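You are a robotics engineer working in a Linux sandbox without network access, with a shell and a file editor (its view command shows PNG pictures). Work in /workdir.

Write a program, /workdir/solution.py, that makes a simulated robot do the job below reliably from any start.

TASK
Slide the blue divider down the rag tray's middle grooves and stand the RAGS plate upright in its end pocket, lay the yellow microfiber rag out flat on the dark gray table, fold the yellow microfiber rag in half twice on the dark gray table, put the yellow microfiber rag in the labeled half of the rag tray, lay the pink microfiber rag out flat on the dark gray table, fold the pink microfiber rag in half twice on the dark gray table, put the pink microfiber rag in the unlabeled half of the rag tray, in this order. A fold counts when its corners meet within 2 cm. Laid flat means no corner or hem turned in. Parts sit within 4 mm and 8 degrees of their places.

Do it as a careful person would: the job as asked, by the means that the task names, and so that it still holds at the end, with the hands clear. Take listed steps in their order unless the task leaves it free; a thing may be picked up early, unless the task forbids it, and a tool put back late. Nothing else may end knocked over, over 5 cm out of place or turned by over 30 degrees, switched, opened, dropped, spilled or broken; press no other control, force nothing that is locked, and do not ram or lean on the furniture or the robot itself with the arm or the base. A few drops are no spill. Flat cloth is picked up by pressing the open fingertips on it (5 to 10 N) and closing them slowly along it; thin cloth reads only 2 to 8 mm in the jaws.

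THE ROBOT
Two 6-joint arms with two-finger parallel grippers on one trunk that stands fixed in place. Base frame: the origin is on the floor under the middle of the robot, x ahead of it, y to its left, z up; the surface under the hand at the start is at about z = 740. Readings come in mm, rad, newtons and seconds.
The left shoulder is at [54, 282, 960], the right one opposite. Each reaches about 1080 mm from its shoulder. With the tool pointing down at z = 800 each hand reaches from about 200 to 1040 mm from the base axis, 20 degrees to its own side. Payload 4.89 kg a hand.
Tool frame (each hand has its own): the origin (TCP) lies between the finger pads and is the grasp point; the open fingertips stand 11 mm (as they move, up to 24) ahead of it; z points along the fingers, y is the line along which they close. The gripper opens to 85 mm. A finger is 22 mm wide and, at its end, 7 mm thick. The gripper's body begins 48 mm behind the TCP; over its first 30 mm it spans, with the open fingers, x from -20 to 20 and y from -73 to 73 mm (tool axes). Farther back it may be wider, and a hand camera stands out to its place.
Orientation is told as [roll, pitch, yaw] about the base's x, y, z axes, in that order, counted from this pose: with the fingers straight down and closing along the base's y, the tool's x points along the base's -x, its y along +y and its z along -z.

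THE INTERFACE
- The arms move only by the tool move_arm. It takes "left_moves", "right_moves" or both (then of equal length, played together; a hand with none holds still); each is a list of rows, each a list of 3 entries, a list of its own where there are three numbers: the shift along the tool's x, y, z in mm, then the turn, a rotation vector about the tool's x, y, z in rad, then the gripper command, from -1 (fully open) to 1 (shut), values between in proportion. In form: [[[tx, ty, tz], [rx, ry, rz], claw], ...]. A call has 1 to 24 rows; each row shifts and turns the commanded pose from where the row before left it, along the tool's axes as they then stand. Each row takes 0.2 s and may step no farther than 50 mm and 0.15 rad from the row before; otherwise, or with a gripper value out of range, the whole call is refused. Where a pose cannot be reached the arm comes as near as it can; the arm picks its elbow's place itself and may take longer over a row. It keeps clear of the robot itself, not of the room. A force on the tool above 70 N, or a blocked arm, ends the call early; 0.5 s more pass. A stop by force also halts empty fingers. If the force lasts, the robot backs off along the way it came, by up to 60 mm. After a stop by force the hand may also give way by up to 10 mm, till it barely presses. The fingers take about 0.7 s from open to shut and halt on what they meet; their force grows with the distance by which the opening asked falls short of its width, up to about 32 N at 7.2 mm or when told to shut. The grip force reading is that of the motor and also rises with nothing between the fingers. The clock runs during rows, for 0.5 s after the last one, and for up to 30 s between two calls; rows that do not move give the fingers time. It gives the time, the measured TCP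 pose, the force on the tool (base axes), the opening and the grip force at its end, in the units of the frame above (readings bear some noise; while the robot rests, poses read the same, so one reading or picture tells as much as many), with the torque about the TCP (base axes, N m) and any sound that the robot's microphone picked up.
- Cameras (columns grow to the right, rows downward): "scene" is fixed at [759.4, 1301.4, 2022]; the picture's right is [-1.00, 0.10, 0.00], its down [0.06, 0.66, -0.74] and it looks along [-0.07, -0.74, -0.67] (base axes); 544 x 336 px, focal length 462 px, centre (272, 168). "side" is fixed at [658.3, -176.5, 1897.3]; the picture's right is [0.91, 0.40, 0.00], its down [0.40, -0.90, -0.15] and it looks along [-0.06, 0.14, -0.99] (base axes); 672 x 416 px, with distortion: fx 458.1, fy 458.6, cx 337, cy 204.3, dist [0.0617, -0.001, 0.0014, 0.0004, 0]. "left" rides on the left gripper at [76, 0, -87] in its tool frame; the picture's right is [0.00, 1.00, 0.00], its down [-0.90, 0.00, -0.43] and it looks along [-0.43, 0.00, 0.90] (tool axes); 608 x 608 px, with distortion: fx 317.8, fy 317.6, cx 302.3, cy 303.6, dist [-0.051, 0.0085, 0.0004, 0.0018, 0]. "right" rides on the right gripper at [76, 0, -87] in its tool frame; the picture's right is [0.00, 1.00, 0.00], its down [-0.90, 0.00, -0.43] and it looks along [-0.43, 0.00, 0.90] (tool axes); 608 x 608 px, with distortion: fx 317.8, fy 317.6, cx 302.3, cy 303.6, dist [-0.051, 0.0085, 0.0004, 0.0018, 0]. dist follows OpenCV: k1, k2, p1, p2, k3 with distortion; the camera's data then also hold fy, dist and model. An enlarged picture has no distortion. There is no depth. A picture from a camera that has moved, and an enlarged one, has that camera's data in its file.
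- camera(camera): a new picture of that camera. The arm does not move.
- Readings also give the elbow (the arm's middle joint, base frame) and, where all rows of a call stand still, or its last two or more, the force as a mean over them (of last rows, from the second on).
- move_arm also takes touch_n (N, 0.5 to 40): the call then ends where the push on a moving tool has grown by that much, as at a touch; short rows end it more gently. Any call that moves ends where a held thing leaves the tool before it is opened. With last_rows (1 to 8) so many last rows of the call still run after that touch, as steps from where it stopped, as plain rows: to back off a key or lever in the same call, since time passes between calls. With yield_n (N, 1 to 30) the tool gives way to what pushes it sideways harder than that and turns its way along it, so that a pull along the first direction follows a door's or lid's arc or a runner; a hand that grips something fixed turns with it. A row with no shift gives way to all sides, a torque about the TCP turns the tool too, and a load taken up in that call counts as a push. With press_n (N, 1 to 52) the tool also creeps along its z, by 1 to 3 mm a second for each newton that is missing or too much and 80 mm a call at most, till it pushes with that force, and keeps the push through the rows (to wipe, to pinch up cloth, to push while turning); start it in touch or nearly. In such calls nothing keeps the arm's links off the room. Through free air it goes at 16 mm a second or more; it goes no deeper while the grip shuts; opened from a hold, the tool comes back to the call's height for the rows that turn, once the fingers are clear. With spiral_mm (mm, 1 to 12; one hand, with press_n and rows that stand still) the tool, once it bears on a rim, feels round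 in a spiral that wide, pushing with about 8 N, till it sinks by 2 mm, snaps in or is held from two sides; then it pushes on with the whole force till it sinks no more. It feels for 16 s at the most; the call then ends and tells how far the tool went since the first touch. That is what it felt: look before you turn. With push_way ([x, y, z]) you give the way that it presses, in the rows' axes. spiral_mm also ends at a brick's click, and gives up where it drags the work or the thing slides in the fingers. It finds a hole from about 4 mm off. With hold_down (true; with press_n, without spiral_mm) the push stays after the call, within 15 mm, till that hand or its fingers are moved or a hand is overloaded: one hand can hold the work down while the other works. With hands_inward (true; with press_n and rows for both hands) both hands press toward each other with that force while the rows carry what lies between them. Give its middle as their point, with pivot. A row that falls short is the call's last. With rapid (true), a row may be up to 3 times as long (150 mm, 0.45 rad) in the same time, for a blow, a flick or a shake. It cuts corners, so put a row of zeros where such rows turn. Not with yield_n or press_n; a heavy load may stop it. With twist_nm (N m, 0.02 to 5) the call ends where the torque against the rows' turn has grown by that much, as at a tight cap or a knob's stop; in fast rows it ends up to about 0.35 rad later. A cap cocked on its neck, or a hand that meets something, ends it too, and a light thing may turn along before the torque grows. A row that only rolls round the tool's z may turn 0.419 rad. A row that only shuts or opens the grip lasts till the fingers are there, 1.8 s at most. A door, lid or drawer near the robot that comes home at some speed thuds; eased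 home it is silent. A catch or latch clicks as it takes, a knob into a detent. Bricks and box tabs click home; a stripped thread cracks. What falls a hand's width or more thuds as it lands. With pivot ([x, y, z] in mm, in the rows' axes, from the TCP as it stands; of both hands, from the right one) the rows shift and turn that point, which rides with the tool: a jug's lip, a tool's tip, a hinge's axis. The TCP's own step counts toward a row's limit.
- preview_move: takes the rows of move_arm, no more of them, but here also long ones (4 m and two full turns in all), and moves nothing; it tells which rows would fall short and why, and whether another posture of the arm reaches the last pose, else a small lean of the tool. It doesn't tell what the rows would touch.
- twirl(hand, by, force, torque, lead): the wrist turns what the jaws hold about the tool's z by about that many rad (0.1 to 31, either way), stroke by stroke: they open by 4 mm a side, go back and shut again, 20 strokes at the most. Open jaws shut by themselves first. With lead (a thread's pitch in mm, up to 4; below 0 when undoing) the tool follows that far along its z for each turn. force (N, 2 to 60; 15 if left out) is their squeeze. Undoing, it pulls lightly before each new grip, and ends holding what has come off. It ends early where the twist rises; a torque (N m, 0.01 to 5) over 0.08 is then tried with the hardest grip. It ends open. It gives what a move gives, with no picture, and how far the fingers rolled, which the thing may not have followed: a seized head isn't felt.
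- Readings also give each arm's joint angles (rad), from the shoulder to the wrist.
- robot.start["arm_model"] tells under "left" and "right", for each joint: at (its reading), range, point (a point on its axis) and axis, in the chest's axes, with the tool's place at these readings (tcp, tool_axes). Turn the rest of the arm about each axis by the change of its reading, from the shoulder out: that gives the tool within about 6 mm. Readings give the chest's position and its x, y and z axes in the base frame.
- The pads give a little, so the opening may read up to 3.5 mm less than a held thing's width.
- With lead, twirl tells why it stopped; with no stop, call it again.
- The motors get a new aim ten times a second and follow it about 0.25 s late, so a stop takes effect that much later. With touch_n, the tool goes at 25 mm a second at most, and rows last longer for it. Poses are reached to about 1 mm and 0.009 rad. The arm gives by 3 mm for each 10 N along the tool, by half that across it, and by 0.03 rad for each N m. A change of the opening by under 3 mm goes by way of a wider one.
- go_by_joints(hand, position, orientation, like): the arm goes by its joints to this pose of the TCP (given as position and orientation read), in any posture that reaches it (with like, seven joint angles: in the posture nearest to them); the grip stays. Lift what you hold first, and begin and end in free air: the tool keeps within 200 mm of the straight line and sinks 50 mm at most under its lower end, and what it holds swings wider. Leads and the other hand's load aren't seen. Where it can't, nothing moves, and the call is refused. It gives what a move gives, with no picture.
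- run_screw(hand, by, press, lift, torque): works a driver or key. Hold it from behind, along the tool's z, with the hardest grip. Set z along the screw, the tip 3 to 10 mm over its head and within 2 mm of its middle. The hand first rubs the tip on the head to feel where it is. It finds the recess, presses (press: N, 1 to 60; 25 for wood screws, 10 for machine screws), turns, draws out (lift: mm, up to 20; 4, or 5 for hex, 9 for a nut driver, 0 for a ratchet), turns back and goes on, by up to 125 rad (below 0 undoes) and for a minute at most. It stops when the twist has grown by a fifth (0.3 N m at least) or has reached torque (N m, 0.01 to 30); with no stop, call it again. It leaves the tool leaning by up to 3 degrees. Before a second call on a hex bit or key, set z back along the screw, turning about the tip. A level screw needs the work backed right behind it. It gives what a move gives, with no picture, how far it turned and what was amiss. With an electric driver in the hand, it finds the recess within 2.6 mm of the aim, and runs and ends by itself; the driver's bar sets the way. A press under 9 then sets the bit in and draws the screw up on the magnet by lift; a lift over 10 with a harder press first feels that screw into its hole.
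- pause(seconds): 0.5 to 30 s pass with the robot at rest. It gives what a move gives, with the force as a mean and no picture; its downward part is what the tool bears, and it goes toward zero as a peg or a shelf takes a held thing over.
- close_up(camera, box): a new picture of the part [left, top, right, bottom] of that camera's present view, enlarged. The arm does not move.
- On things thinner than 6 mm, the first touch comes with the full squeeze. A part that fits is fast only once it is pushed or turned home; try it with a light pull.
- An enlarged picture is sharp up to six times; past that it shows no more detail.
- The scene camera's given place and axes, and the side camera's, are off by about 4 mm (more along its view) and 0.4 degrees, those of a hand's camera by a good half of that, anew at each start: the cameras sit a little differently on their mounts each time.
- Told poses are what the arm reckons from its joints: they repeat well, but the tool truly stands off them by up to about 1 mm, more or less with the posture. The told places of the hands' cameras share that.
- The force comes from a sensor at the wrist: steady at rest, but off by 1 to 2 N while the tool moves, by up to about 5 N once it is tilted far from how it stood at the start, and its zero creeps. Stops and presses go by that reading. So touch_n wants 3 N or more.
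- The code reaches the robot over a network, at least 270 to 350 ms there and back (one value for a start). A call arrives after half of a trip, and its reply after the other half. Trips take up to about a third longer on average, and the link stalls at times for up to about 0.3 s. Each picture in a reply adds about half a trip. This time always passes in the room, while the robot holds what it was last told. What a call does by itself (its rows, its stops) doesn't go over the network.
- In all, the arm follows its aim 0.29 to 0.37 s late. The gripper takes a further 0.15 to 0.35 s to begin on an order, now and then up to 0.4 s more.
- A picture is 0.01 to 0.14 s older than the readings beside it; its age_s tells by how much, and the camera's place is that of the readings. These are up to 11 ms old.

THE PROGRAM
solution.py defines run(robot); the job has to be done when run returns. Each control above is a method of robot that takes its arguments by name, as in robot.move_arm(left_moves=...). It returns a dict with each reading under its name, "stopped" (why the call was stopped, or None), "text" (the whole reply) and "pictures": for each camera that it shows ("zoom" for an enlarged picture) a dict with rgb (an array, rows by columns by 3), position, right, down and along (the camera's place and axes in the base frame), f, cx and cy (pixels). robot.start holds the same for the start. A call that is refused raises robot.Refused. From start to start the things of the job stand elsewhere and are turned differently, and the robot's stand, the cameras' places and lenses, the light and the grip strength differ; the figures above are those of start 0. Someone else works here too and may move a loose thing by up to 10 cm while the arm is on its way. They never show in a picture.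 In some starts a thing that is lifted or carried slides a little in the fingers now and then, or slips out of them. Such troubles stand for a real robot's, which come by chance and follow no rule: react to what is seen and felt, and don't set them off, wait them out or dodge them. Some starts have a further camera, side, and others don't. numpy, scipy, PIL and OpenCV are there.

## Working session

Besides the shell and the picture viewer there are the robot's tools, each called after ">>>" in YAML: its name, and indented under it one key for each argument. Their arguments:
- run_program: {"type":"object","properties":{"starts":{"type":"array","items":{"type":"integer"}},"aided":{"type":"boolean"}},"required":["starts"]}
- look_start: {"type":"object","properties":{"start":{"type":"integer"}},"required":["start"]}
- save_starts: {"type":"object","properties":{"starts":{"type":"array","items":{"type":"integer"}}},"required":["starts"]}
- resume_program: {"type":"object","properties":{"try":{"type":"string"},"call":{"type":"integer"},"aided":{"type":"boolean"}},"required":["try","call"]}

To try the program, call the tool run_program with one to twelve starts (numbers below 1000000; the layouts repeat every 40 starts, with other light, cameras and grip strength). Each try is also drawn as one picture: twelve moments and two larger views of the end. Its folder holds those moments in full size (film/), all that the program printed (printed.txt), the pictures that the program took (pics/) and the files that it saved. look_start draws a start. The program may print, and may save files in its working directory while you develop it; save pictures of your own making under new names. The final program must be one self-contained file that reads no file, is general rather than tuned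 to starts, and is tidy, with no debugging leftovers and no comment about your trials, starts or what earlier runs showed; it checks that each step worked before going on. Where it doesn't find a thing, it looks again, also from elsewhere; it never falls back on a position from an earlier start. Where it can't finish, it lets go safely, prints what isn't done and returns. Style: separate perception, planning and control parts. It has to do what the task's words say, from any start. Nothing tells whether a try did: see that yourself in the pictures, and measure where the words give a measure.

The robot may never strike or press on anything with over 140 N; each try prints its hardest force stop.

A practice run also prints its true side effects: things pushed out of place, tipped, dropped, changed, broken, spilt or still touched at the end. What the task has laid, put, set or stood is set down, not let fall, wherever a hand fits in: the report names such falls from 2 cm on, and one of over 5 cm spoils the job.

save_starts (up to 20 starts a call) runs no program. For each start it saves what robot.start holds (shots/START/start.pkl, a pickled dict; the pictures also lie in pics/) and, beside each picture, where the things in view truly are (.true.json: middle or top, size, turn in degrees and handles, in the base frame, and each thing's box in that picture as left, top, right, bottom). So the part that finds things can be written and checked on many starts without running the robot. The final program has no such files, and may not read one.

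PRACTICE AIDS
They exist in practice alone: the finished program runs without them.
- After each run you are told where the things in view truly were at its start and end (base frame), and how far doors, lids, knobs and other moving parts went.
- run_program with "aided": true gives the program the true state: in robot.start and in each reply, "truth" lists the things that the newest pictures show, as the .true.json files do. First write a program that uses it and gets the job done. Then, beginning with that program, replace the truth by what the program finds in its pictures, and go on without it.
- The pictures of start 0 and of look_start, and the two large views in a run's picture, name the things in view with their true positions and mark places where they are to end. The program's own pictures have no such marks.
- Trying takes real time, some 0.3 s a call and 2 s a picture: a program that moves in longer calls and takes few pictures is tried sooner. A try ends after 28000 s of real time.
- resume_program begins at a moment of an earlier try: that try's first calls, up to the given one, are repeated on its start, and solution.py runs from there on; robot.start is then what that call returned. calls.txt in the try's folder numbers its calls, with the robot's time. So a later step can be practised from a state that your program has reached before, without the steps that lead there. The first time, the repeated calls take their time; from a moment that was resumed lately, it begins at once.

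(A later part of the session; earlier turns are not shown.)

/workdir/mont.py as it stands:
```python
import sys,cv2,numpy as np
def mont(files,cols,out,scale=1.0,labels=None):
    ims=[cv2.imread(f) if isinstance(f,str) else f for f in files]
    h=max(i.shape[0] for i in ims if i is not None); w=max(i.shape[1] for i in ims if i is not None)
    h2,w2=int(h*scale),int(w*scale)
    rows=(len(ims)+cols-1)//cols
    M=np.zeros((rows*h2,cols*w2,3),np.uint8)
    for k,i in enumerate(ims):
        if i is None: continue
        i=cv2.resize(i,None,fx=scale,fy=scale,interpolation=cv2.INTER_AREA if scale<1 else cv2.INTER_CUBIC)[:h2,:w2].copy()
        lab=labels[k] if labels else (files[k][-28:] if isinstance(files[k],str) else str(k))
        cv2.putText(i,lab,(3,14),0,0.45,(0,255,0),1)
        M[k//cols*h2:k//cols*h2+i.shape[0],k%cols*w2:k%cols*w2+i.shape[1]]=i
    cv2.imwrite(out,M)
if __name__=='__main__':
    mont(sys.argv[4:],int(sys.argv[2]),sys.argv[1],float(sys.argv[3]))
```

```bash
cd /workdir; ls -R runs | head -70; grep -v "^left_\|^right_\|^chest\|^\[{" runs/002_start0/printed.txt | cut -c1-400; cat runs/002_start0/calls.txt | cut -c1-200
```

```text
runs:
002_start0

runs/002_start0:
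calls.txt
film
film.png
pics
printed.txt
solution.py

runs/002_start0/film:
00_0s.png
01_5s.png
02_5s.png
03_13s.png
04_13s.png
05_18s.png
06_18s.png
07_34s.png
08_34s.png
09_37s.png
10_37s.png
11_42s.png

runs/002_start0/pics:
000_left.json
000_left.png
000_right.json
000_right.png
000_scene.json
000_scene.png
000_side.json
000_side.png
002_right.json
002_right.png
004_right.json
004_right.png
005_zoom.json
005_zoom.png
008_right.json
008_right.png
011_right.json
011_right.png
014_left.json
014_left.png
021_scene.json
021_scene.png
022_left.json
022_left.png
023_side.json
023_side.png
/workdir/runs/002_start0 ['.link', 'solution.py', 'printed.txt', 'pics'] True 2
['Refused', 'start']
go right [640, -330, 900] 6 real 1.5 clock 2.1 [640.0, -329.8, 899.3] [0.003, 0.002, 0.0] [0.0, 0.0, 0.0] 85.2 None []
clock: 2.1
right joints allow a turn about the tool's z of: [3.142, -2.967]
cam right 1.5 ['stopped', 'text', 'taken', 'truth', 'pictures']
taken
go right [600, -480, 880] 4 real 1.2 clock 4.4 [599.6, -480.3, 880.4] [0.003, -0.002, 0.0] [0.3, -0.2, 0.1] 85.2 None []
cam right 1.4 ['stopped', 'text', 'taken', 'truth', 'pictures']
2.38 times; it has an f, cx and cy of its own {'position': array([ 524.2, -480.3,  967.1]), 'right': array([-0.e+00,  1.e+00, -8.e-04]), 'down': array([9.020e-01, 4.000e-04, 4.317e-01]), 'along': array([ 4.317e-01, -8.000e-04, -9.020e-01]), 'f': 757.8, 'cx': 248.9, 'cy': 374.6, 'age_s': 0.054} (608, 608, 3)
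go right [590, -470, 880] 11 real 2.4 clock 8.7 [590.0, -469.2, 881.1] [-0.005, 0.002, 1.41] [0.3, -0.4, 0.1] 85.2 None []
cam right 1.5 ['stopped', 'text', 'taken', 'truth', 'pictures']
go right [740, 0, 900] 11 real 2.3 clock 12.7 [740.4, 0.0, 898.0] [-0.005, 0.008, 0.002] [-0.3, -0.7, 0.2] 85.2 None []
cam right 1.7 ['stopped', 'text', 'taken', 'truth', 'pictures']
go right [600, -300, 1000] 8 real 1.6 clock 15.9 [599.0, -300.7, 997.7] [0.005, -0.002, 0.003] [0.4, -0.5, -0.2] 85.2 None []
go left [570, 300, 900] 3 real 1.1 clock 17.5 [569.5, 300.0, 899.7] [-0.002, 0.002, 0.0] [0.6, -0.4, 0.8] 85.2 None []
cam left 1.3 ['stopped', 'text', 'taken', 'truth', 'pictures']
go left [570, 300, 800] 3 real 1.8 clock 19.6 [570.6, 300.1, 800.8] [0.0, 0.0, 0.0] [0.0, 0.5, 0.2] 85.2 None []
go left [570, 300, 750] 2 real 8.1 clock 22.8 [570.1, 300.3, 754.9] [0.003, 0.0, 0.0] [-0.5, 0.4, 2.3] 85.2 stopped in row 2 (left hand): the force on the tool changed by as much as was asked; the commanded pose now lies on the row's line, as far along as the tool got []
47.48325848579407 clock: 34.0
left joints allow a turn about the tool's z of: [2.967, -2.967]
go left [570, 300, 1100] 8 real 12.3 clock 36.9 [569.7, 303.9, 1087.3] [-0.007, 0.006, 0.0] [0.1, -0.5, -0.8] 4.8 None []
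cam scene 1.8 ['stopped', 'text', 'taken', 'truth', 'pictures']
cam left 2.8 ['stopped', 'text', 'taken', 'truth', 'pictures']
cam side 3.1 ['stopped', 'text', 'taken', 'truth', 'pictures']
pause 10.24251914024353
1 2.1 s move_arm
2 2.4 s camera
3 4.4 s move_arm
4 4.8 s camera
5 5.3 s close_up
6 8.7 s move_arm
7 9.1 s camera
8 12.7 s move_arm
9 13.1 s camera
10 15.9 s move_arm
11 17.5 s move_arm
12 17.9 s camera
13 19.6 s move_arm
14 22.8 s move_arm
15 34.0 s move_arm
16 36.9 s move_arm
17 37.3 s camera
18 37.8 s camera
19 38.5 s camera
20 41.5 s pause
```

View /workdir/runs/002_start0/film.png

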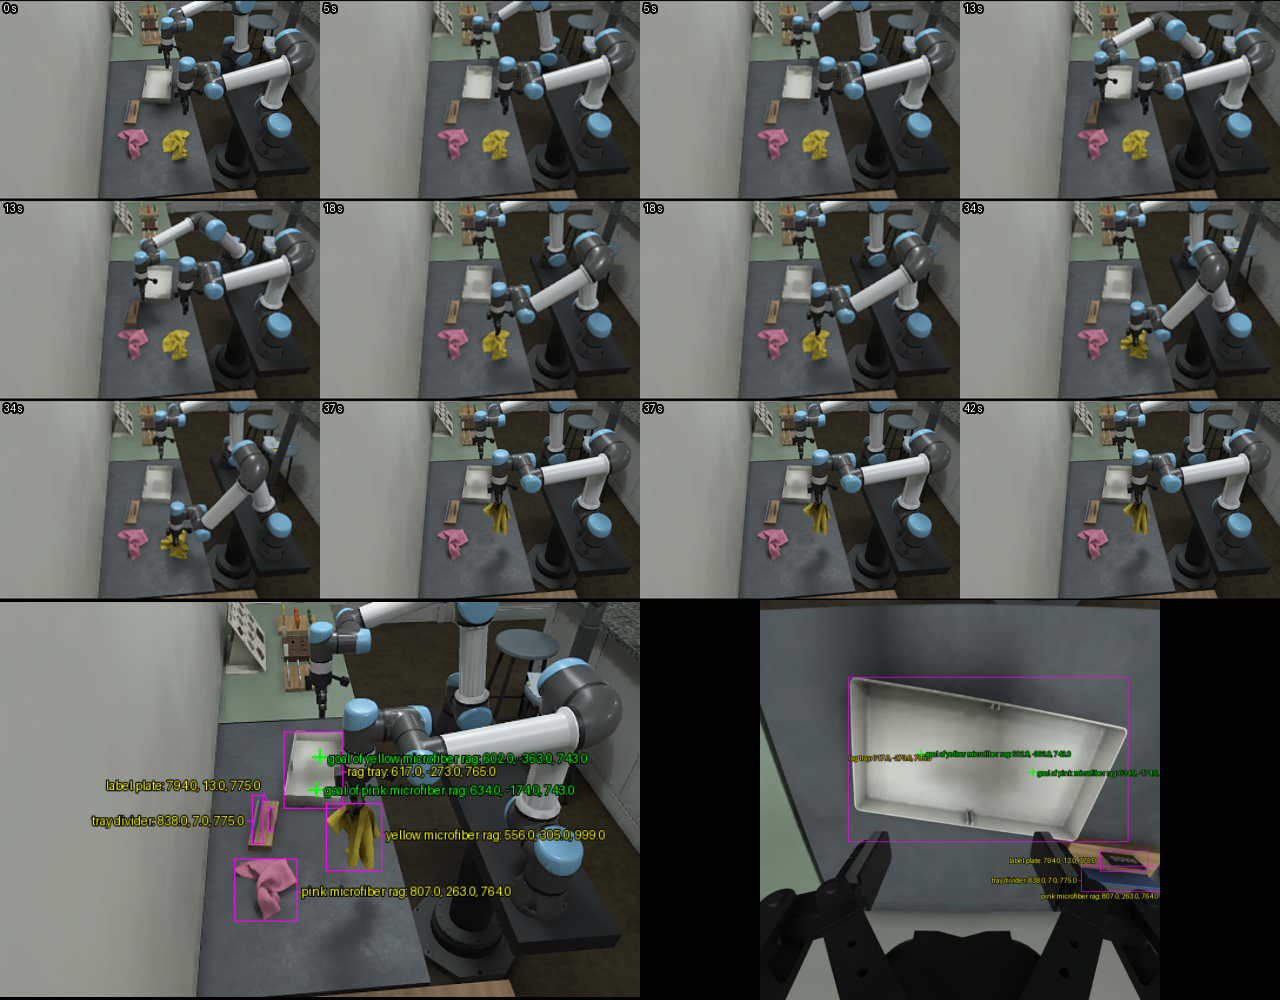

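```bash
cd /workdir; P=runs/002_start0/pics; python3 mont.py v/a.png 3 1 $P/004_right.png $P/005_zoom.png $P/008_right.png $P/011_right.png $P/014_left.png $P/022_left.png
```

```text
(no output)
```

View /workdir/v/a.png

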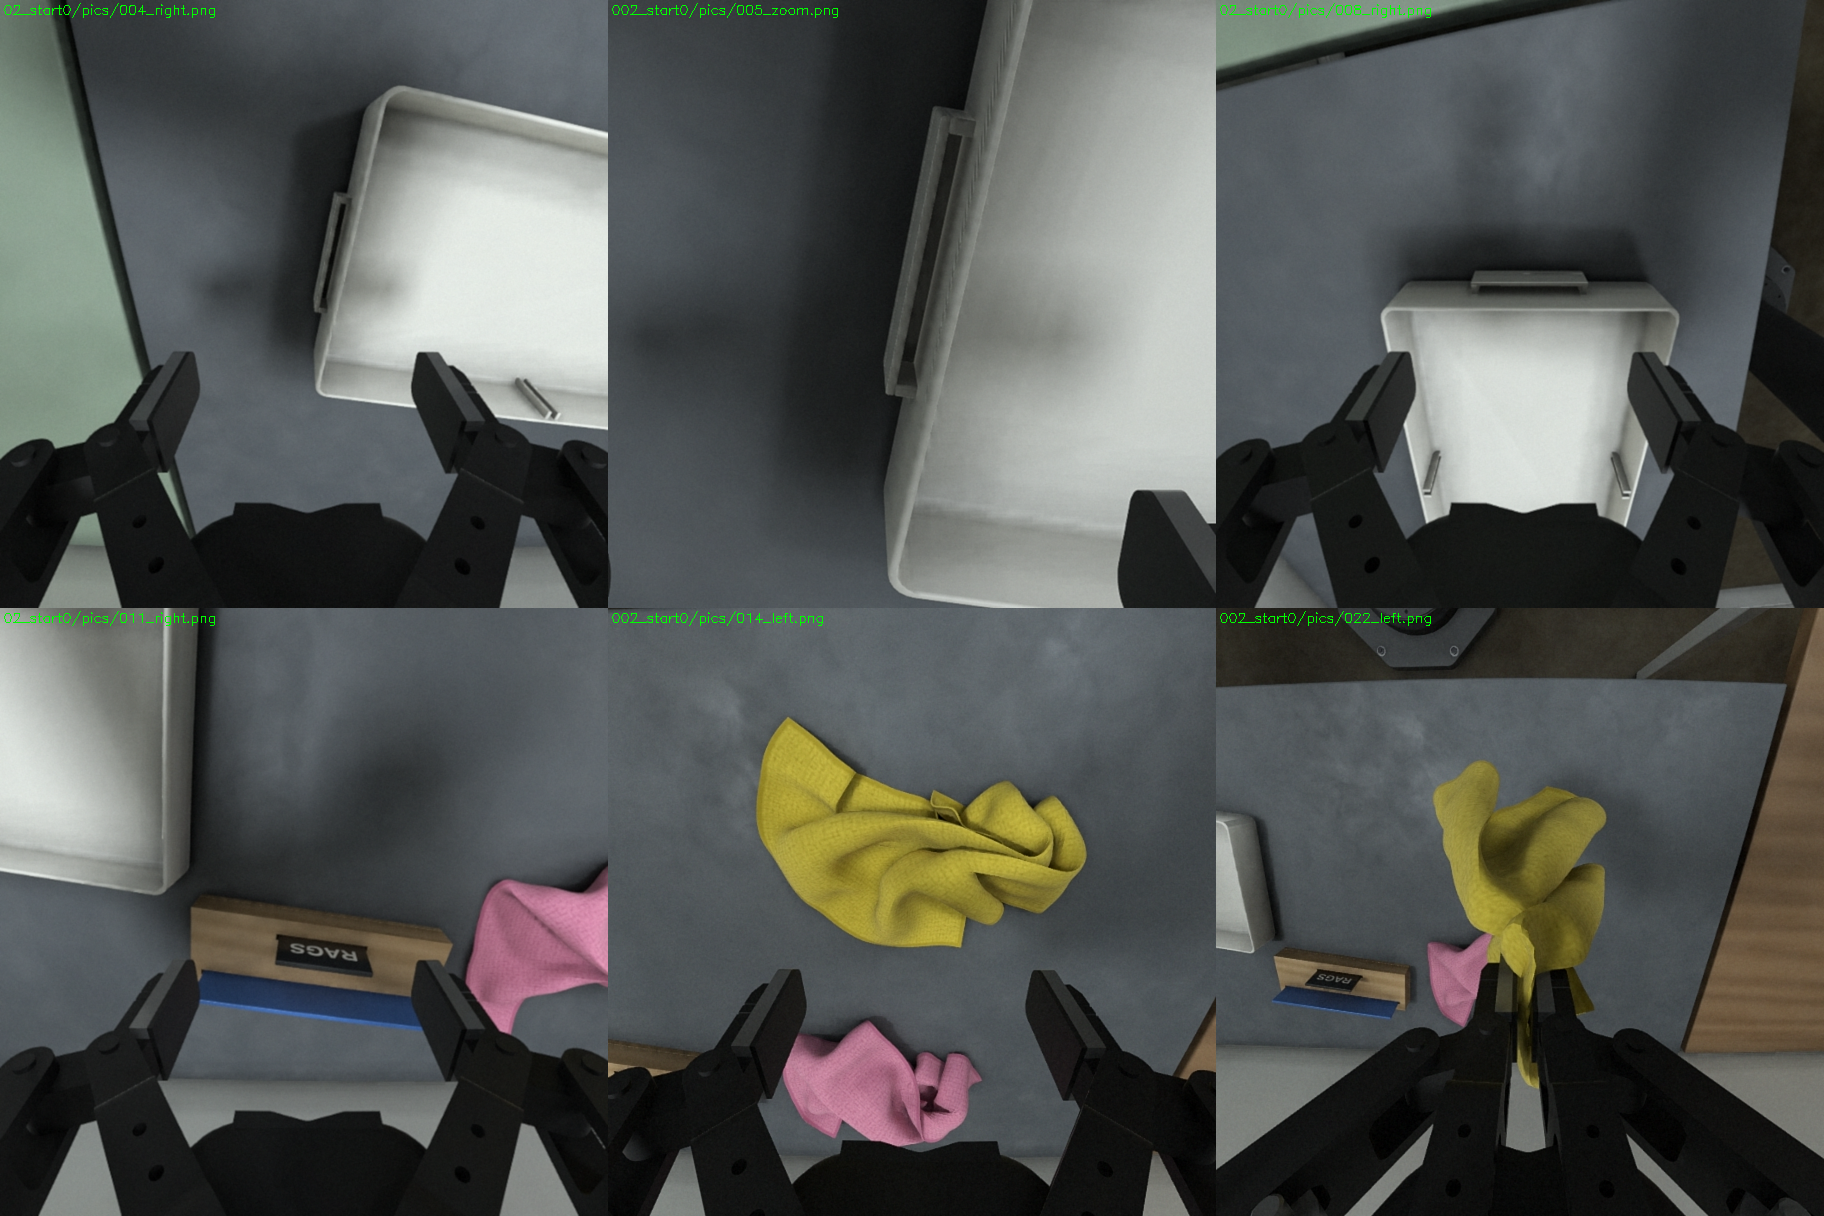

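```bash
mkdir -p /workdir/dev; cd /workdir/dev; cat > lib.py <<'E'
import numpy as np, time, os, pickle, re, cv2
from scipy.spatial.transform import Rotation as Rot
TABLE_Z=740.
UP=np.array([0,0,1.])
R0=np.diag([-1.,1,-1])
def unit(v): v=np.asarray(v,float); return v/max(np.linalg.norm(v),1e-9)
def rotv(v): return Rot.from_rotvec(v).as_matrix()
def ori(rpy): return Rot.from_euler('xyz',rpy).as_matrix()@R0
def down(yaw=0.,lean=0.):
    "lean>0: fingers point toward heading yaw (away from the camera side)"
    return rotv(UP*yaw)@rotv([0,-lean,0])@R0
def P(xy,z): return np.array([xy[0],xy[1],z],float)
def dirv(a): return np.array([np.cos(a),np.sin(a)])
def wrap(a): return (a+np.pi)%(2*np.pi)-np.pi
def tip(w): return 11+np.sqrt(57.3**2-(37-(85-w)/2)**2)-43.8
BASE={'left':np.array([60,420,960.]),'right':np.array([60,-420,960.])}
def ik(h,p,R):
    m=np.diag([1,-1,1.]) if h=='left' else np.eye(3)
    z=m@R[:,2]; x=m@R[:,0]; W=m@(p-BASE[h])-242*z
    r=np.hypot(W[0],W[1]); q0=np.arctan2(W[1],W[0])-np.arcsin(min(1,134/r))
    e=np.array([np.cos(q0),np.sin(q0),0]); n=np.cross(UP,e)
    a=np.cross(z,n); s=np.linalg.norm(a); a/=s
    w=W-100*a; u,v=w@e,w@UP; d=np.hypot(u,v)
    q5=np.arctan2(s,z@n); q6=np.arctan2(-x@np.cross(z,a),-x@a)
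    return dict(reach=817-d,q0=q0,pitch=np.arctan2(-a[2],a@e),q5=q5,q6=q6)
class Arms:
    def __init__(s,robot):
        s.robot=robot; s.last=robot.start; s.t0=time.time()
        s.p={};s.R={};s.w={}
        for h in BASE:
            s.p[h],s.R[h]=s.pose(h); s.w[h]=85. if s.last[h+'_gripper_width']>80 else (0. if s.last[h+'_gripper_width']<12 else s.last[h+'_gripper_width'])
    def pose(s,h): return np.array(s.last[h+'_position'],float),ori(s.last[h+'_orientation'])
    def force(s,h): return np.array(s.last[h+'_ft_force'])
    def width(s,h): return s.last[h+'_gripper_width']
    def go(s,speed=240,turn=.72,log='',**kw):
        ways={h:kw.pop(h) for h in list(kw) if h in BASE}
        ways={h:(w if isinstance(w,list) else [w]) for h,w in ways.items()}
        if speed>250: kw['rapid']=True
        cur={h:(s.p[h],s.R[h],s.w[h]) for h in ways}; seq={h:[] for h in ways}
        for k in range(max(map(len,ways.values()))):
            goal={};n=1
            for h,w in ways.items():
                t=(tuple(w[k])+(None,)*4)[:4] if k<len(w) else (None,)*4
                g=tuple(c if v is None else v for c,v in zip(cur[h],t[:3])); g=(np.asarray(g[0],float),g[1],g[2])
                rv=Rot.from_matrix(cur[h][1].T@g[1]).as_rotvec(); goal[h]=(g,rv)
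                n=max(n,np.ceil(np.linalg.norm(g[0]-cur[h][0])/(speed*.2)),np.ceil(np.linalg.norm(rv)/(turn*.2)),t[3] or 1)
            for h,(g,rv) in goal.items():
                p,R,w=cur[h]
                for i in range(1,int(n)+1):
                    f=i/n; seq[h].append((p+f*(g[0]-p),R@rotv(rv*f),w+f*(g[2]-w)))
                cur[h]=g
        N=len(next(iter(seq.values()))); t=time.time(); c0=s.last['clock']
        for i in range(0,N,24):
            args={};before={}
            for h in seq:
                p,R=s.p[h],s.R[h]; rows=[]; before[h]=(p,R,s.w[h])
                for q,Q,w in seq[h][i:i+24]:
                    rows.append([(R.T@(q-p)).tolist(),Rot.from_matrix(R.T@Q).as_rotvec().tolist(),float(np.clip(1-w/42.5,-1,1))]); p,R=q,Q
                args[h+'_moves']=rows; s.p[h],s.R[h],s.w[h]=p,R,w
            s.last=r=s.robot.move_arm(**args,**kw)
            for h in seq:
                p,R=s.pose(h); f=s.force(h)
                free=p-(R@np.diag([.15,.15,.3])@R.T@f if np.linalg.norm(f)>3 else 0)
                if r['stopped']:
                    m=re.search(r'row (\d+)',r['stopped'])
                    if m: _,s.R[h],s.w[h]=seq[h][min(N-1,i+int(m.group(1))-1)]
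                    s.p[h]=free
                elif 'press_n' in kw: s.p[h]=s.p[h]+R[:,2]*((free-s.p[h])@R[:,2])
                elif np.linalg.norm(free-s.p[h])>2.5:
                    print('   resync',h,np.round(free-s.p[h],1)); s.p[h]=free
                if np.linalg.norm(Rot.from_matrix(R.T@s.R[h]).as_rotvec())>.04:
                    print('   resync R',h,np.round(Rot.from_matrix(R.T@s.R[h]).as_rotvec(),3)); s.R[h]=R
            if r['stopped']: break
        extra=[l for l in r['text'].split('\n') if not re.match(r'(left_|right_|chest|clock|left joints|right joints)',l)]
        print(f"[{r['clock']:.1f} +{r['clock']-c0:.1f} real {time.time()-t:.0f}] {log} n={N}",*[f"{h[0]} {np.round(s.pose(h)[0],1).tolist()} F{s.force(h).tolist()} w{s.width(h)}" for h in seq],*extra)
        return r
    def look(s,cam,box=None):
        r=s.robot.camera(camera=cam) if box is None else s.robot.close_up(camera=cam,box=[int(b) for b in box])
        s.truth={t['name']:t for t in r.get('truth',[])}
        return r['pictures'][cam if box is None else 'zoom']
def start_no(): return int(re.search(r'start(\d+)',os.getcwd()).group(1))
def save(name,pic): pickle.dump(pic,open(name+'.pkl','wb')); cv2.imwrite(name+'.png',pic['rgb'][...,::-1])
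E
cat > t1.py <<'E'
from lib import *
st=pickle.load(open('../shots/3/start.pkl','rb'))
for h in BASE: print(ik(h,np.array(st[h+'_position']),ori(st[h+'_orientation'])),st[h+'_joint angles'])
print(down(0,.3)[:,2])
E
python3 t1.py
cat > ../solution.py <<'E'
import sys; sys.path.insert(0,'/workdir/dev')
from lib import *
def run(robot):
    A=Arms(robot); n=start_no(); print('T0',time.time())
    T={t['name']:t for t in robot.start['truth']}
    Y='yellow microfiber rag'; y=T[Y]; c=np.array(y['centre']); oc=np.array(y['own_corners'])
    tab=np.array(T['dark gray table']['top']); front=tab[0]-289
    A.go(left=(P(c[:2]+[20,0],1000),down(0),85),right=([450,-200,1000],down(.6),85),speed=600,turn=2)
    save('a_top',A.look('left',[130,10,480,360]))
    k=np.argmax(np.linalg.norm(oc[:,:2]-c[:2],axis=1)-3*(oc[:,2]-741)); q=oc[k,:2]; d=unit(c[:2]-q)
    var=n%4
    yaw=np.arctan2(d[1],d[0])+(np.pi/2 if var<2 else 0); yaw=wrap(2*yaw)/2
    inset=[30,12,30,22][var]; w=[35,35,25,40][var]
    g=q+d*inset; print('corner',k,q,'grasp',g,yaw,var)
    A.go(left=[(P(g,850),down(yaw),w),(P(g,740+tip(w)+8),)],log='down')
    save('b_pre',A.look('left',[200,220,410,430]))
    z=A.p['left']
    A.go(left=[(None,None,w,3),(z+[.1,0,0],None,0,5),(None,None,0,2)],press_n=7,log='pinch')
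    save('c_pinch',A.look('left',[200,220,410,430]))
    A.go(left=[(P(g,900),),],log='lift')
    save('d_lift',A.look('left',[150,150,450,450]))
    H=np.array([front+60,tab[1]+250,1230]); a=.9
    Rr=down(a,np.pi/2)@rotv([0,0,np.pi])
    Rr=down(a,1.15)
    A.go(left=[(P(g,1150),),(H,down(0))],right=[(),(P(H[:2]-dirv(a)*270,1130),Rr)],log='hang')
    for i,yw in enumerate([0,1.,2.]):
        if i: A.go(left=(None,down(yw)),log='turn')
        save(f'e_hang{i}',A.look('right')); print(A.truth.get(Y))
    save('f_scene',A.look('scene'))
    x=front+130
    A.go(left=[([x,tab[1]+560,1150],down(0)),([x,tab[1]+400,950],),([x,tab[1]+220,800],),([x,tab[1]+120,775],)],right=[([450,-300,1100],down(0))],log='lay')
    A.go(left=[(None,None,50,1),([x,tab[1]+100,900],None,85),([x,tab[1]+320,1080],)],log='release')
    save('g_laid',A.look('left',[100,0,510,410])); print(A.truth.get(Y))
    print('T1',time.time())
E
```

```text
{'reach': np.float64(281.68581108893807), 'q0': np.float64(0.1705047243114609), 'pitch': np.float64(-0.0), 'q5': np.float64(1.5707963267948966), 'q6': np.float64(0.1705047243114609)} [0.169, 0.01, 0.0, 1.714, 1.724, 1.571, 0.169]
{'reach': np.float64(241.2064213414037), 'q0': np.float64(0.0745719790114455), 'pitch': np.float64(-0.0018411453169076477), 'q5': np.float64(1.5729434606514414), 'q6': np.float64(0.07657200241873874)} [0.075, 0.297, 0.0, 1.578, 1.876, 1.573, 0.075]
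[ 0.29552021  0.         -0.95533649]
```

>>> run_program:
  starts: [0,1,2,3]
  aided: true

```text
start 0: the program ran to its end; ended at 36 s after 19 calls; force stops 0; side effects: none; picture: runs/003_start0/film.png
truly, at the start (base frame, mm): rag tray middle [617.0, -273.0, 765.0], turned -9.0 degrees; tray divider middle [838.0, 7.0, 775.0], turned -99.0 degrees; label plate middle [794.0, 13.0, 775.0], turned -99.0 degrees; yellow microfiber rag middle [556.0, 321.0, 761.0], its own corners [[596.0, 382.0, 741.0], [510.0, 313.0, 748.0], [464.0, 215.0, 741.0], [642.0, 342.0, 744.0]], 31% lying open; dark gray table top [700.0, -5.0, 740.0], turned -90.0 degrees; labeled half of the rag tray top [602.0, -363.0, 743.0], turned -9.0 degrees; pink microfiber rag middle [807.0, 263.0, 764.0], its own corners [[825.0, 380.0, 741.0], [810.0, 277.0, 741.0], [911.0, 203.0, 761.0], [759.0, 257.0, 741.0]], 27% lying open; unlabeled half of the rag tray top [634.0, -174.0, 743.0], turned -9.0 degrees; divider holder middle [816.0, 10.0, 754.0], turned -99.0 degrees
truly, at the end (base frame, mm): rag tray middle [617.0, -273.0, 765.0], turned -9.0 degrees; tray divider middle [838.0, 7.0, 775.0], turned -99.0 degrees; label plate middle [794.0, 13.0, 775.0], turned -99.0 degrees; yellow microfiber rag middle [551.0, 315.0, 757.0], its own corners [[596.0, 374.0, 741.0], [500.0, 315.0, 748.0], [460.0, 198.0, 741.0], [643.0, 341.0, 743.0]], 33% lying open; dark gray table top [700.0, -5.0, 740.0], turned -90.0 degrees; labeled half of the rag tray top [602.0, -363.0, 743.0], turned -9.0 degrees; pink microfiber rag middle [807.0, 263.0, 764.0], its own corners [[825.0, 380.0, 741.0], [810.0, 277.0, 741.0], [911.0, 203.0, 761.0], [759.0, 257.0, 741.0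]], 27% lying open; unlabeled half of the rag tray top [634.0, -174.0, 743.0], turned -9.0 degrees
T0 1798056474.2451866
[1.3 +1.3 real 1]  n=2 l [575.7, 321.5, 999.6] F[-0.4, 0.0, 0.6] w85.2 r [449.3, -200.4, 999.1] F[-0.3, -0.4, 0.1] w85.2
corner 2 [464. 215.] grasp [483.6641858 237.6565619] -0.7148085735785745 0
[4.4 +3.1 real 3] down n=7 l [482.9, 237.5, 771.2] F[-0.6, -0.3, 0.7] w35.5
[9.4 +5.0 real 12] pinch n=10 l [484.4, 237.7, 766.1] F[1.0, 0.5, 5.6] w0.0
[11.6 +2.2 real 4] lift n=3 l [483.0, 238.5, 899.2] F[0.5, 0.3, 0.6] w0.0
[16.2 +4.6 real 4] hang n=15 l [471.0, 245.4, 1229.4] F[0.2, 0.0, -0.4] w0.0 r [302.7, 34.2, 1130.1] F[-1.2, -0.5, 0.9] w85.2
{'name': 'yellow microfiber rag', 'centre': [551.0, 315.0, 757.0], 'corners': [[587.0, 199.0, 743.0], [643.0, 341.0, 743.0], [513.0, 401.0, 741.0], [460.0, 198.0, 741.0]], 'top_z': 800.0, 'own_corners': [[596.0, 374.0, 741.0], [500.0, 315.0, 748.0], [460.0, 198.0, 741.0], [643.0, 341.0, 743.0]], 'lies_open': 0.33}
[19.2 +3.0 real 2] turn n=7 l [471.0, 245.2, 1229.4] F[-0.3, -0.5, 0.4] w0.0
{'name': 'yellow microfiber rag', 'centre': [551.0, 315.0, 757.0], 'corners': [[587.0, 199.0, 743.0], [643.0, 341.0, 743.0], [513.0, 401.0, 741.0], [460.0, 198.0, 741.0]], 'top_z': 800.0, 'own_corners': [[596.0, 374.0, 741.0], [500.0, 315.0, 748.0], [460.0, 198.0, 741.0], [643.0, 341.0, 743.0]], 'lies_open': 0.33}
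[22.3 +3.1 real 2] turn n=7 l [471.0, 245.2, 1229.4] F[-0.4, 0.4, -1.0] w0.0
{'name': 'yellow microfiber rag', 'centre': [551.0, 315.0, 757.0], 'corners': [[587.0, 199.0, 743.0], [643.0, 341.0, 743.0], [513.0, 401.0, 741.0], [460.0, 198.0, 741.0]], 'top_z': 800.0, 'own_corners': [[596.0, 374.0, 741.0], [500.0, 315.0, 748.0], [460.0, 198.0, 741.0], [643.0, 341.0, 743.0]], 'lies_open': 0.33}
[31.1 +8.8 real 9] lay n=28 l [540.4, 114.8, 775.2] F[0.1, 1.0, 1.1] w0.0 r [450.1, -300.4, 1099.3] F[0.1, -0.6, 0.2] w85.2
[34.9 +3.8 real 4] release n=10 l [540.1, 315.7, 1080.6] F[0.9, -0.4, 0.6] w84.8
{'name': 'yellow microfiber rag', 'centre': [551.0, 315.0, 757.0], 'corners': [[587.0, 199.0, 743.0], [643.0, 341.0, 743.0], [513.0, 401.0, 741.0], [460.0, 198.0, 741.0]], 'top_z': 800.0, 'own_corners': [[596.0, 374.0, 741.0], [500.0, 315.0, 748.0], [460.0, 198.0, 741.0], [643.0, 341.0, 743.0]], 'lies_open': 0.33}
T1 1798056531.9002519

start 1: the program ran to its end; ended at 38 s after 19 calls; force stops 0; side effects: none; picture: runs/003_start1/film.png
truly, at the start (base frame, mm): rag tray middle [753.0, -412.0, 765.0], turned -83.0 degrees; tray divider middle [877.0, -129.0, 775.0], turned -71.0 degrees; label plate middle [836.0, -143.0, 775.0], turned -71.0 degrees; yellow microfiber rag middle [533.0, 157.0, 759.0], its own corners [[533.0, 233.0, 741.0], [498.0, 135.0, 743.0], [546.0, 9.0, 741.0], [589.0, 225.0, 743.0]], 30% lying open; dark gray table top [700.0, -105.0, 740.0], turned -90.0 degrees; labeled half of the rag tray top [662.0, -423.0, 743.0], turned -83.0 degrees; pink microfiber rag middle [757.0, 266.0, 761.0], its own corners [[822.0, 342.0, 741.0], [768.0, 272.0, 741.0], [840.0, 173.0, 741.0], [665.0, 192.0, 745.0]], 26% lying open;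 unlabeled half of the rag tray top [853.0, -400.0, 743.0], turned -83.0 degrees
truly, at the end (base frame, mm): rag tray middle [753.0, -412.0, 765.0], turned -83.0 degrees; tray divider middle [877.0, -129.0, 775.0], turned -71.0 degrees; label plate middle [836.0, -143.0, 775.0], turned -71.0 degrees; yellow microfiber rag middle [531.0, 144.0, 756.0], its own corners [[533.0, 232.0, 741.0], [488.0, 142.0, 741.0], [533.0, -20.0, 741.0], [605.0, 218.0, 743.0]], 36% lying open; dark gray table top [700.0, -105.0, 740.0], turned -90.0 degrees; labeled half of the rag tray top [662.0, -423.0, 743.0], turned -83.0 degrees; pink microfiber rag middle [757.0, 266.0, 761.0], its own corners [[822.0, 342.0, 741.0], [768.0, 272.0, 741.0], [840.0, 173.0, 741.0], [665.0, 192.0, 745.0]], 26% lying open; unlabeled half of the rag tray top [853.0, -400.0, 743.0], turned -83.0 degrees
T0 1798056472.0578752
[1.2 +1.2 real 1]  n=2 l [552.7, 157.4, 1000.3] F[-0.2, 0.4, 0.7] w85.1 r [449.8, -199.7, 999.6] F[0.4, 0.3, -0.1] w85.1
corner 2 [546.   9.] grasp [544.94998884  20.95397325] 0.08761297402146973 1
[4.0 +2.8 real 2] down n=7 l [545.5, 21.2, 771.1] F[-0.2, 0.1, 0.0] w34.7
[13.4 +9.4 real 24] pinch n=10 l [545.3, 21.4, 766.0] F[-1.7, 1.9, 7.5] w5.9
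[15.6 +2.2 real 4] lift n=3 l [545.4, 21.3, 886.0] F[-0.9, 1.1, 0.7] w0.0 stopped in row 3 (left hand): the held thing left the tool; the commanded pose is now the measured one
   resync left [-3.2  0.8 -1.2]
[20.0 +4.4 real 4] hang n=15 l [467.8, 145.8, 1228.8] F[-0.5, -0.2, -0.6] w0.0 r [302.5, -66.1, 1130.0] F[1.7, -2.2, -4.1] w85.1
{'name': 'yellow microfiber rag', 'centre': [530.0, 145.0, 756.0], 'corners': [[533.0, -20.0, 741.0], [632.0, 80.0, 743.0], [604.0, 218.0, 743.0], [460.0, 212.0, 741.0]], 'top_z': 796.0, 'own_corners': [[533.0, 232.0, 741.0], [488.0, 142.0, 741.0], [533.0, -20.0, 741.0], [604.0, 218.0, 743.0]], 'lies_open': 0.36}
[22.7 +2.7 real 2] turn n=7 l [468.0, 145.1, 1228.6] F[-0.2, 0.6, -0.3] w0.0
{'name': 'yellow microfiber rag', 'centre': [530.0, 145.0, 756.0], 'corners': [[533.0, -20.0, 741.0], [632.0, 80.0, 743.0], [604.0, 218.0, 743.0], [460.0, 212.0, 741.0]], 'top_z': 796.0, 'own_corners': [[533.0, 232.0, 741.0], [488.0, 142.0, 741.0], [533.0, -20.0, 741.0], [604.0, 218.0, 743.0]], 'lies_open': 0.36}
[25.5 +2.8 real 3] turn n=7 l [467.7, 145.4, 1228.8] F[-0.3, 0.5, 0.2] w0.0
{'name': 'yellow microfiber rag', 'centre': [530.0, 145.0, 756.0], 'corners': [[533.0, -20.0, 741.0], [632.0, 80.0, 743.0], [604.0, 218.0, 743.0], [460.0, 212.0, 741.0]], 'top_z': 796.0, 'own_corners': [[533.0, 232.0, 741.0], [488.0, 142.0, 741.0], [533.0, -20.0, 741.0], [604.0, 218.0, 743.0]], 'lies_open': 0.36}
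   resync left [ 2.4 -1.4  1.4]
[33.9 +8.4 real 10] lay n=28 l [541.9, 14.6, 775.6] F[0.0, 0.9, -0.5] w0.0 r [450.1, -299.5, 1099.7] F[0.6, -0.5, -0.3] w85.1
[37.4 +3.5 real 3] release n=10 l [539.4, 215.9, 1079.8] F[-0.4, 0.5, -1.0] w85.1
{'name': 'yellow microfiber rag', 'centre': [531.0, 144.0, 756.0], 'corners': [[533.0, -20.0, 741.0], [631.0, 79.0, 742.0], [605.0, 218.0, 743.0], [460.0, 212.0, 741.0]], 'top_z': 795.0, 'own_corners': [[533.0, 232.0, 741.0], [488.0, 142.0, 741.0], [533.0, -20.0, 741.0], [605.0, 218.0, 743.0]], 'lies_open': 0.36}
T1 1798056540.605491

start 2: the program ran to its end; ended at 41 s after 19 calls; force stops 0; side effects: none; picture: runs/003_start2/film.png
truly, at the start (base frame, mm): rag tray middle [715.0, -385.0, 765.0], turned -33.0 degrees; tray divider middle [869.0, -21.0, 775.0], turned -83.0 degrees; label plate middle [825.0, -26.0, 775.0], turned -83.0 degrees; yellow microfiber rag middle [539.0, 327.0, 760.0], its own corners [[536.0, 416.0, 741.0], [493.0, 324.0, 741.0], [516.0, 176.0, 741.0], [589.0, 387.0, 742.0]], 30% lying open; dark gray table top [700.0, -5.0, 740.0], turned -90.0 degrees; labeled half of the rag tray top [665.0, -462.0, 743.0], turned -33.0 degrees; pink microfiber rag middle [835.0, 343.0, 762.0], its own corners [[784.0, 451.0, 741.0], [821.0, 342.0, 741.0], [956.0, 310.0, 745.0], [775.0, 317.0, 741.0]], 24% lying open; unlabeled half of the rag tray top [769.0, -300.0, 743.0], turned -33.0 degrees
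truly, at the end (base frame, mm): rag tray middle [715.0, -385.0, 765.0], turned -33.0 degrees; tray divider middle [869.0, -21.0, 775.0], turned -83.0 degrees; label plate middle [825.0, -26.0, 775.0], turned -83.0 degrees; yellow microfiber rag middle [556.0, 292.0, 747.0], its own corners [[485.0, 458.0, 766.0], [653.0, 326.0, 761.0], [513.0, 112.0, 765.0], [517.0, 380.0, 751.0]], 44% lying open; dark gray table top [700.0, -5.0, 740.0], turned -90.0 degrees; labeled half of the rag tray top [665.0, -462.0, 743.0], turned -33.0 degrees; pink microfiber rag middle [835.0, 343.0, 762.0], its own corners [[784.0, 451.0, 741.0], [821.0, 342.0, 741.0], [956.0, 310.0, 745.0], [775.0, 317.0, 741.0]], 24% lying open; unlabeled half of the rag tray top [769.0, -300.0, 743.0], turned -33.0 degrees
T0 1798056472.1251485
[1.4 +1.4 real 1]  n=2 l [559.0, 327.0, 1000.1] F[0.2, -0.3, 0.5] w85.2 r [450.2, -199.6, 999.9] F[0.8, 0.2, 0.5] w85.2
corner 2 [516. 176.] grasp [520.51743301 205.65792978] 1.4196402775286097 2
[5.4 +4.0 real 3] down n=12 l [520.1, 205.5, 772.3] F[0.0, -0.3, 0.7] w24.8
[14.5 +9.1 real 30] pinch n=10 l [520.8, 205.6, 766.2] F[-1.2, 0.2, 5.9] w7.6
[17.3 +2.8 real 11] lift n=3 l [520.4, 206.3, 899.8] F[0.1, -0.3, 0.0] w1.6
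[22.1 +4.8 real 14] hang n=16 l [470.9, 245.1, 1229.5] F[0.1, 0.0, -0.1] w1.6 r [302.5, 33.5, 1130.5] F[-0.8, -1.5, -0.6] w85.2
{'name': 'yellow microfiber rag', 'centre': [491.0, 245.0, 1022.0], 'corners': [[468.0, 188.0, 897.0], [547.0, 238.0, 955.0], [513.0, 303.0, 1002.0], [442.0, 240.0, 1201.0]], 'top_z': 1213.0, 'own_corners': [[443.0, 238.0, 840.0], [496.0, 298.0, 980.0], [442.0, 240.0, 1201.0], [460.0, 246.0, 933.0]], 'lies_open': 0.1}
[25.0 +2.9 real 5] turn n=7 l [471.0, 245.0, 1229.6] F[0.1, 0.1, 0.1] w1.6
{'name': 'yellow microfiber rag', 'centre': [484.0, 261.0, 1022.0], 'corners': [[502.0, 210.0, 841.0], [545.0, 231.0, 889.0], [489.0, 317.0, 956.0], [424.0, 282.0, 1003.0]], 'top_z': 1213.0, 'own_corners': [[502.0, 210.0, 841.0], [430.0, 267.0, 980.0], [461.0, 220.0, 1200.0], [487.0, 230.0, 933.0]], 'lies_open': 0.11}
[28.0 +3.0 real 6] turn n=7 l [471.1, 245.1, 1229.9] F[-0.4, 0.1, 0.3] w1.9
{'name': 'yellow microfiber rag', 'centre': [465.0, 266.0, 1023.0], 'corners': [[518.0, 244.0, 842.0], [527.0, 292.0, 890.0], [426.0, 308.0, 958.0], [410.0, 236.0, 1004.0]], 'top_z': 1214.0, 'own_corners': [[518.0, 244.0, 842.0], [425.0, 230.0, 981.0], [485.0, 223.0, 1199.0], [491.0, 245.0, 934.0]], 'lies_open': 0.11}
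[36.6 +8.6 real 23] lay n=28 l [540.8, 115.0, 776.2] F[-0.1, 0.6, 1.9] w1.6 r [449.6, -300.2, 1099.6] F[0.0, -0.3, -0.2] w85.2
[40.4 +3.8 real 6] release n=10 l [540.3, 315.2, 1080.5] F[-0.1, 0.1, 0.4] w85.2
{'name': 'yellow microfiber rag', 'centre': [556.0, 292.0, 747.0], 'corners': [[513.0, 112.0, 765.0], [590.0, 143.0, 753.0], [623.0, 387.0, 749.0], [485.0, 458.0, 766.0]], 'top_z': 766.0, 'own_corners': [[485.0, 458.0, 766.0], [653.0, 326.0, 761.0], [513.0, 112.0, 765.0], [517.0, 380.0, 751.0]], 'lies_open': 0.44}
T1 1798056590.8653278

start 3: the program ran to its end; ended at 41 s after 19 calls; force stops 0; side effects: none; picture: runs/003_start3/film.png
truly, at the start (base frame, mm): rag tray middle [766.0, -413.0, 765.0], turned 83.0 degrees; tray divider middle [908.0, -7.0, 775.0], turned -86.0 degrees; label plate middle [864.0, -10.0, 775.0], turned -86.0 degrees; yellow microfiber rag middle [617.0, 240.0, 758.0], its own corners [[654.0, 318.0, 741.0], [562.0, 261.0, 741.0], [574.0, 95.0, 741.0], [688.0, 288.0, 741.0]], 31% lying open; dark gray table top [800.0, -55.0, 740.0], turned -90.0 degrees; labeled half of the rag tray top [856.0, -424.0, 743.0], turned 83.0 degrees; pink microfiber rag middle [847.0, 234.0, 764.0], its own corners [[825.0, 339.0, 741.0], [861.0, 236.0, 741.0], [950.0, 196.0, 741.0], [761.0, 220.0, 741.0]], 23% lying open; unlabeled half of the rag tray top [666.0, -400.0, 743.0], turned 83.0 degrees; divider holder middle [886.0, -8.0, 754.0], turned -86.0 degrees
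truly, at the end (base frame, mm): rag tray middle [766.0, -413.0, 765.0], turned 83.0 degrees; tray divider middle [908.0, -7.0, 775.0], turned -86.0 degrees; label plate middle [864.0, -10.0, 775.0], turned -86.0 degrees; yellow microfiber rag middle [615.0, 239.0, 758.0], its own corners [[654.0, 318.0, 741.0], [562.0, 261.0, 741.0], [564.0, 94.0, 741.0], [688.0, 288.0, 741.0]], 32% lying open; dark gray table top [800.0, -55.0, 740.0], turned -90.0 degrees; labeled half of the rag tray top [856.0, -424.0, 743.0], turned 83.0 degrees; pink microfiber rag middle [847.0, 234.0, 764.0], its own corners [[825.0, 339.0, 741.0], [861.0, 236.0, 741.0], [950.0, 196.0, 741.0], [761.0, 220.0, 741.0]], 23% lying open; unlabeled half of the rag tray top [666.0, -400.0, 743.0], turned 83.0 degrees
T0 1798056472.3308153
[2.1 +2.1 real 2]  n=2 l [636.7, 240.5, 999.7] F[-0.1, -0.3, -0.3] w85.2 r [450.7, -198.8, 1000.6] F[0.4, -0.5, -0.3] w85.2
corner 2 [574.  95.] grasp [580.25489578 116.09209043] 1.2825060828479047 3
[5.8 +3.7 real 3] down n=11 l [580.5, 116.2, 770.7] F[0.1, -0.6, -0.5] w40.4
[15.2 +9.4 real 29] pinch n=10 l [581.1, 116.1, 766.0] F[0.6, -0.5, 6.5] w6.4
[17.1 +1.9 real 5] lift n=3 l [582.8, 117.4, 822.9] F[2.5, 0.5, -2.2] w0.0 stopped in row 3 (left hand): the held thing left the tool; the commanded pose is now the measured one
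   resync left [-4.8  0.5 -0.6]
[22.6 +5.5 real 5] hang n=16 l [566.2, 195.5, 1229.4] F[0.3, 0.0, -0.3] w0.0 r [403.9, -16.1, 1131.3] F[-0.6, 1.1, -3.0] w85.2
{'name': 'yellow microfiber rag', 'centre': [615.0, 239.0, 758.0], 'corners': [[565.0, 94.0, 741.0], [692.0, 147.0, 752.0], [656.0, 329.0, 750.0], [582.0, 330.0, 741.0]], 'top_z': 801.0, 'own_corners': [[654.0, 318.0, 741.0], [562.0, 261.0, 741.0], [565.0, 94.0, 741.0], [688.0, 288.0, 741.0]], 'lies_open': 0.32}
[25.5 +2.9 real 2] turn n=7 l [566.2, 195.4, 1229.3] F[0.0, 0.1, -0.6] w0.0
{'name': 'yellow microfiber rag', 'centre': [615.0, 239.0, 758.0], 'corners': [[565.0, 94.0, 741.0], [692.0, 147.0, 752.0], [656.0, 329.0, 750.0], [582.0, 330.0, 741.0]], 'top_z': 801.0, 'own_corners': [[654.0, 318.0, 741.0], [562.0, 261.0, 741.0], [565.0, 94.0, 741.0], [688.0, 288.0, 741.0]], 'lies_open': 0.32}
[28.3 +2.8 real 2] turn n=7 l [566.2, 195.5, 1229.2] F[0.1, 0.2, -0.4] w0.0
{'name': 'yellow microfiber rag', 'centre': [615.0, 239.0, 758.0], 'corners': [[565.0, 94.0, 741.0], [692.0, 147.0, 752.0], [656.0, 329.0, 750.0], [582.0, 330.0, 741.0]], 'top_z': 801.0, 'own_corners': [[654.0, 318.0, 741.0], [562.0, 261.0, 741.0], [565.0, 94.0, 741.0], [688.0, 288.0, 741.0]], 'lies_open': 0.32}
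   resync left [ 2.7 -1.9  0.9]
[36.7 +8.4 real 8] lay n=28 l [641.3, 64.7, 775.2] F[0.8, 0.3, -0.6] w0.0 r [450.3, -300.3, 1099.9] F[0.0, 0.1, 0.4] w85.2
   resync left [-2.8  1.4 -0.7]
[40.5 +3.8 real 2] release n=10 l [638.2, 266.4, 1079.3] F[0.1, -0.1, -0.9] w84.8
{'name': 'yellow microfiber rag', 'centre': [615.0, 239.0, 758.0], 'corners': [[564.0, 94.0, 741.0], [692.0, 146.0, 751.0], [656.0, 329.0, 750.0], [582.0, 330.0, 741.0]], 'top_z': 801.0, 'own_corners': [[654.0, 318.0, 741.0], [562.0, 261.0, 741.0], [564.0, 94.0, 741.0], [688.0, 288.0, 741.0]], 'lies_open': 0.32}
T1 1798056546.2749548
```

```bash
cd /workdir; ls runs; grep -H "^T[01]" runs/*/printed.txt
```

```text
002_start0
003_start0
003_start1
003_start2
003_start3
runs/003_start0/printed.txt:T0 1798056474.2451866
runs/003_start0/printed.txt:T1 1798056531.9002519
runs/003_start1/printed.txt:T0 1798056472.0578752
runs/003_start1/printed.txt:T1 1798056540.605491
runs/003_start2/printed.txt:T0 1798056472.1251485
runs/003_start2/printed.txt:T1 1798056590.8653278
runs/003_start3/printed.txt:T0 1798056472.3308153
runs/003_start3/printed.txt:T1 1798056546.2749548
```

```bash
cd /workdir; python3 mont.py v/a.png 6 0.5 $(for s in 0 1 2 3; do for n in b_pre c_pinch d_lift; do echo runs/003_start$s/$n.png; done; done) runs/003_start2/{a_top,e_hang0,e_hang1,e_hang2,f_scene,g_laid}.png
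```

```text
(no output)
```

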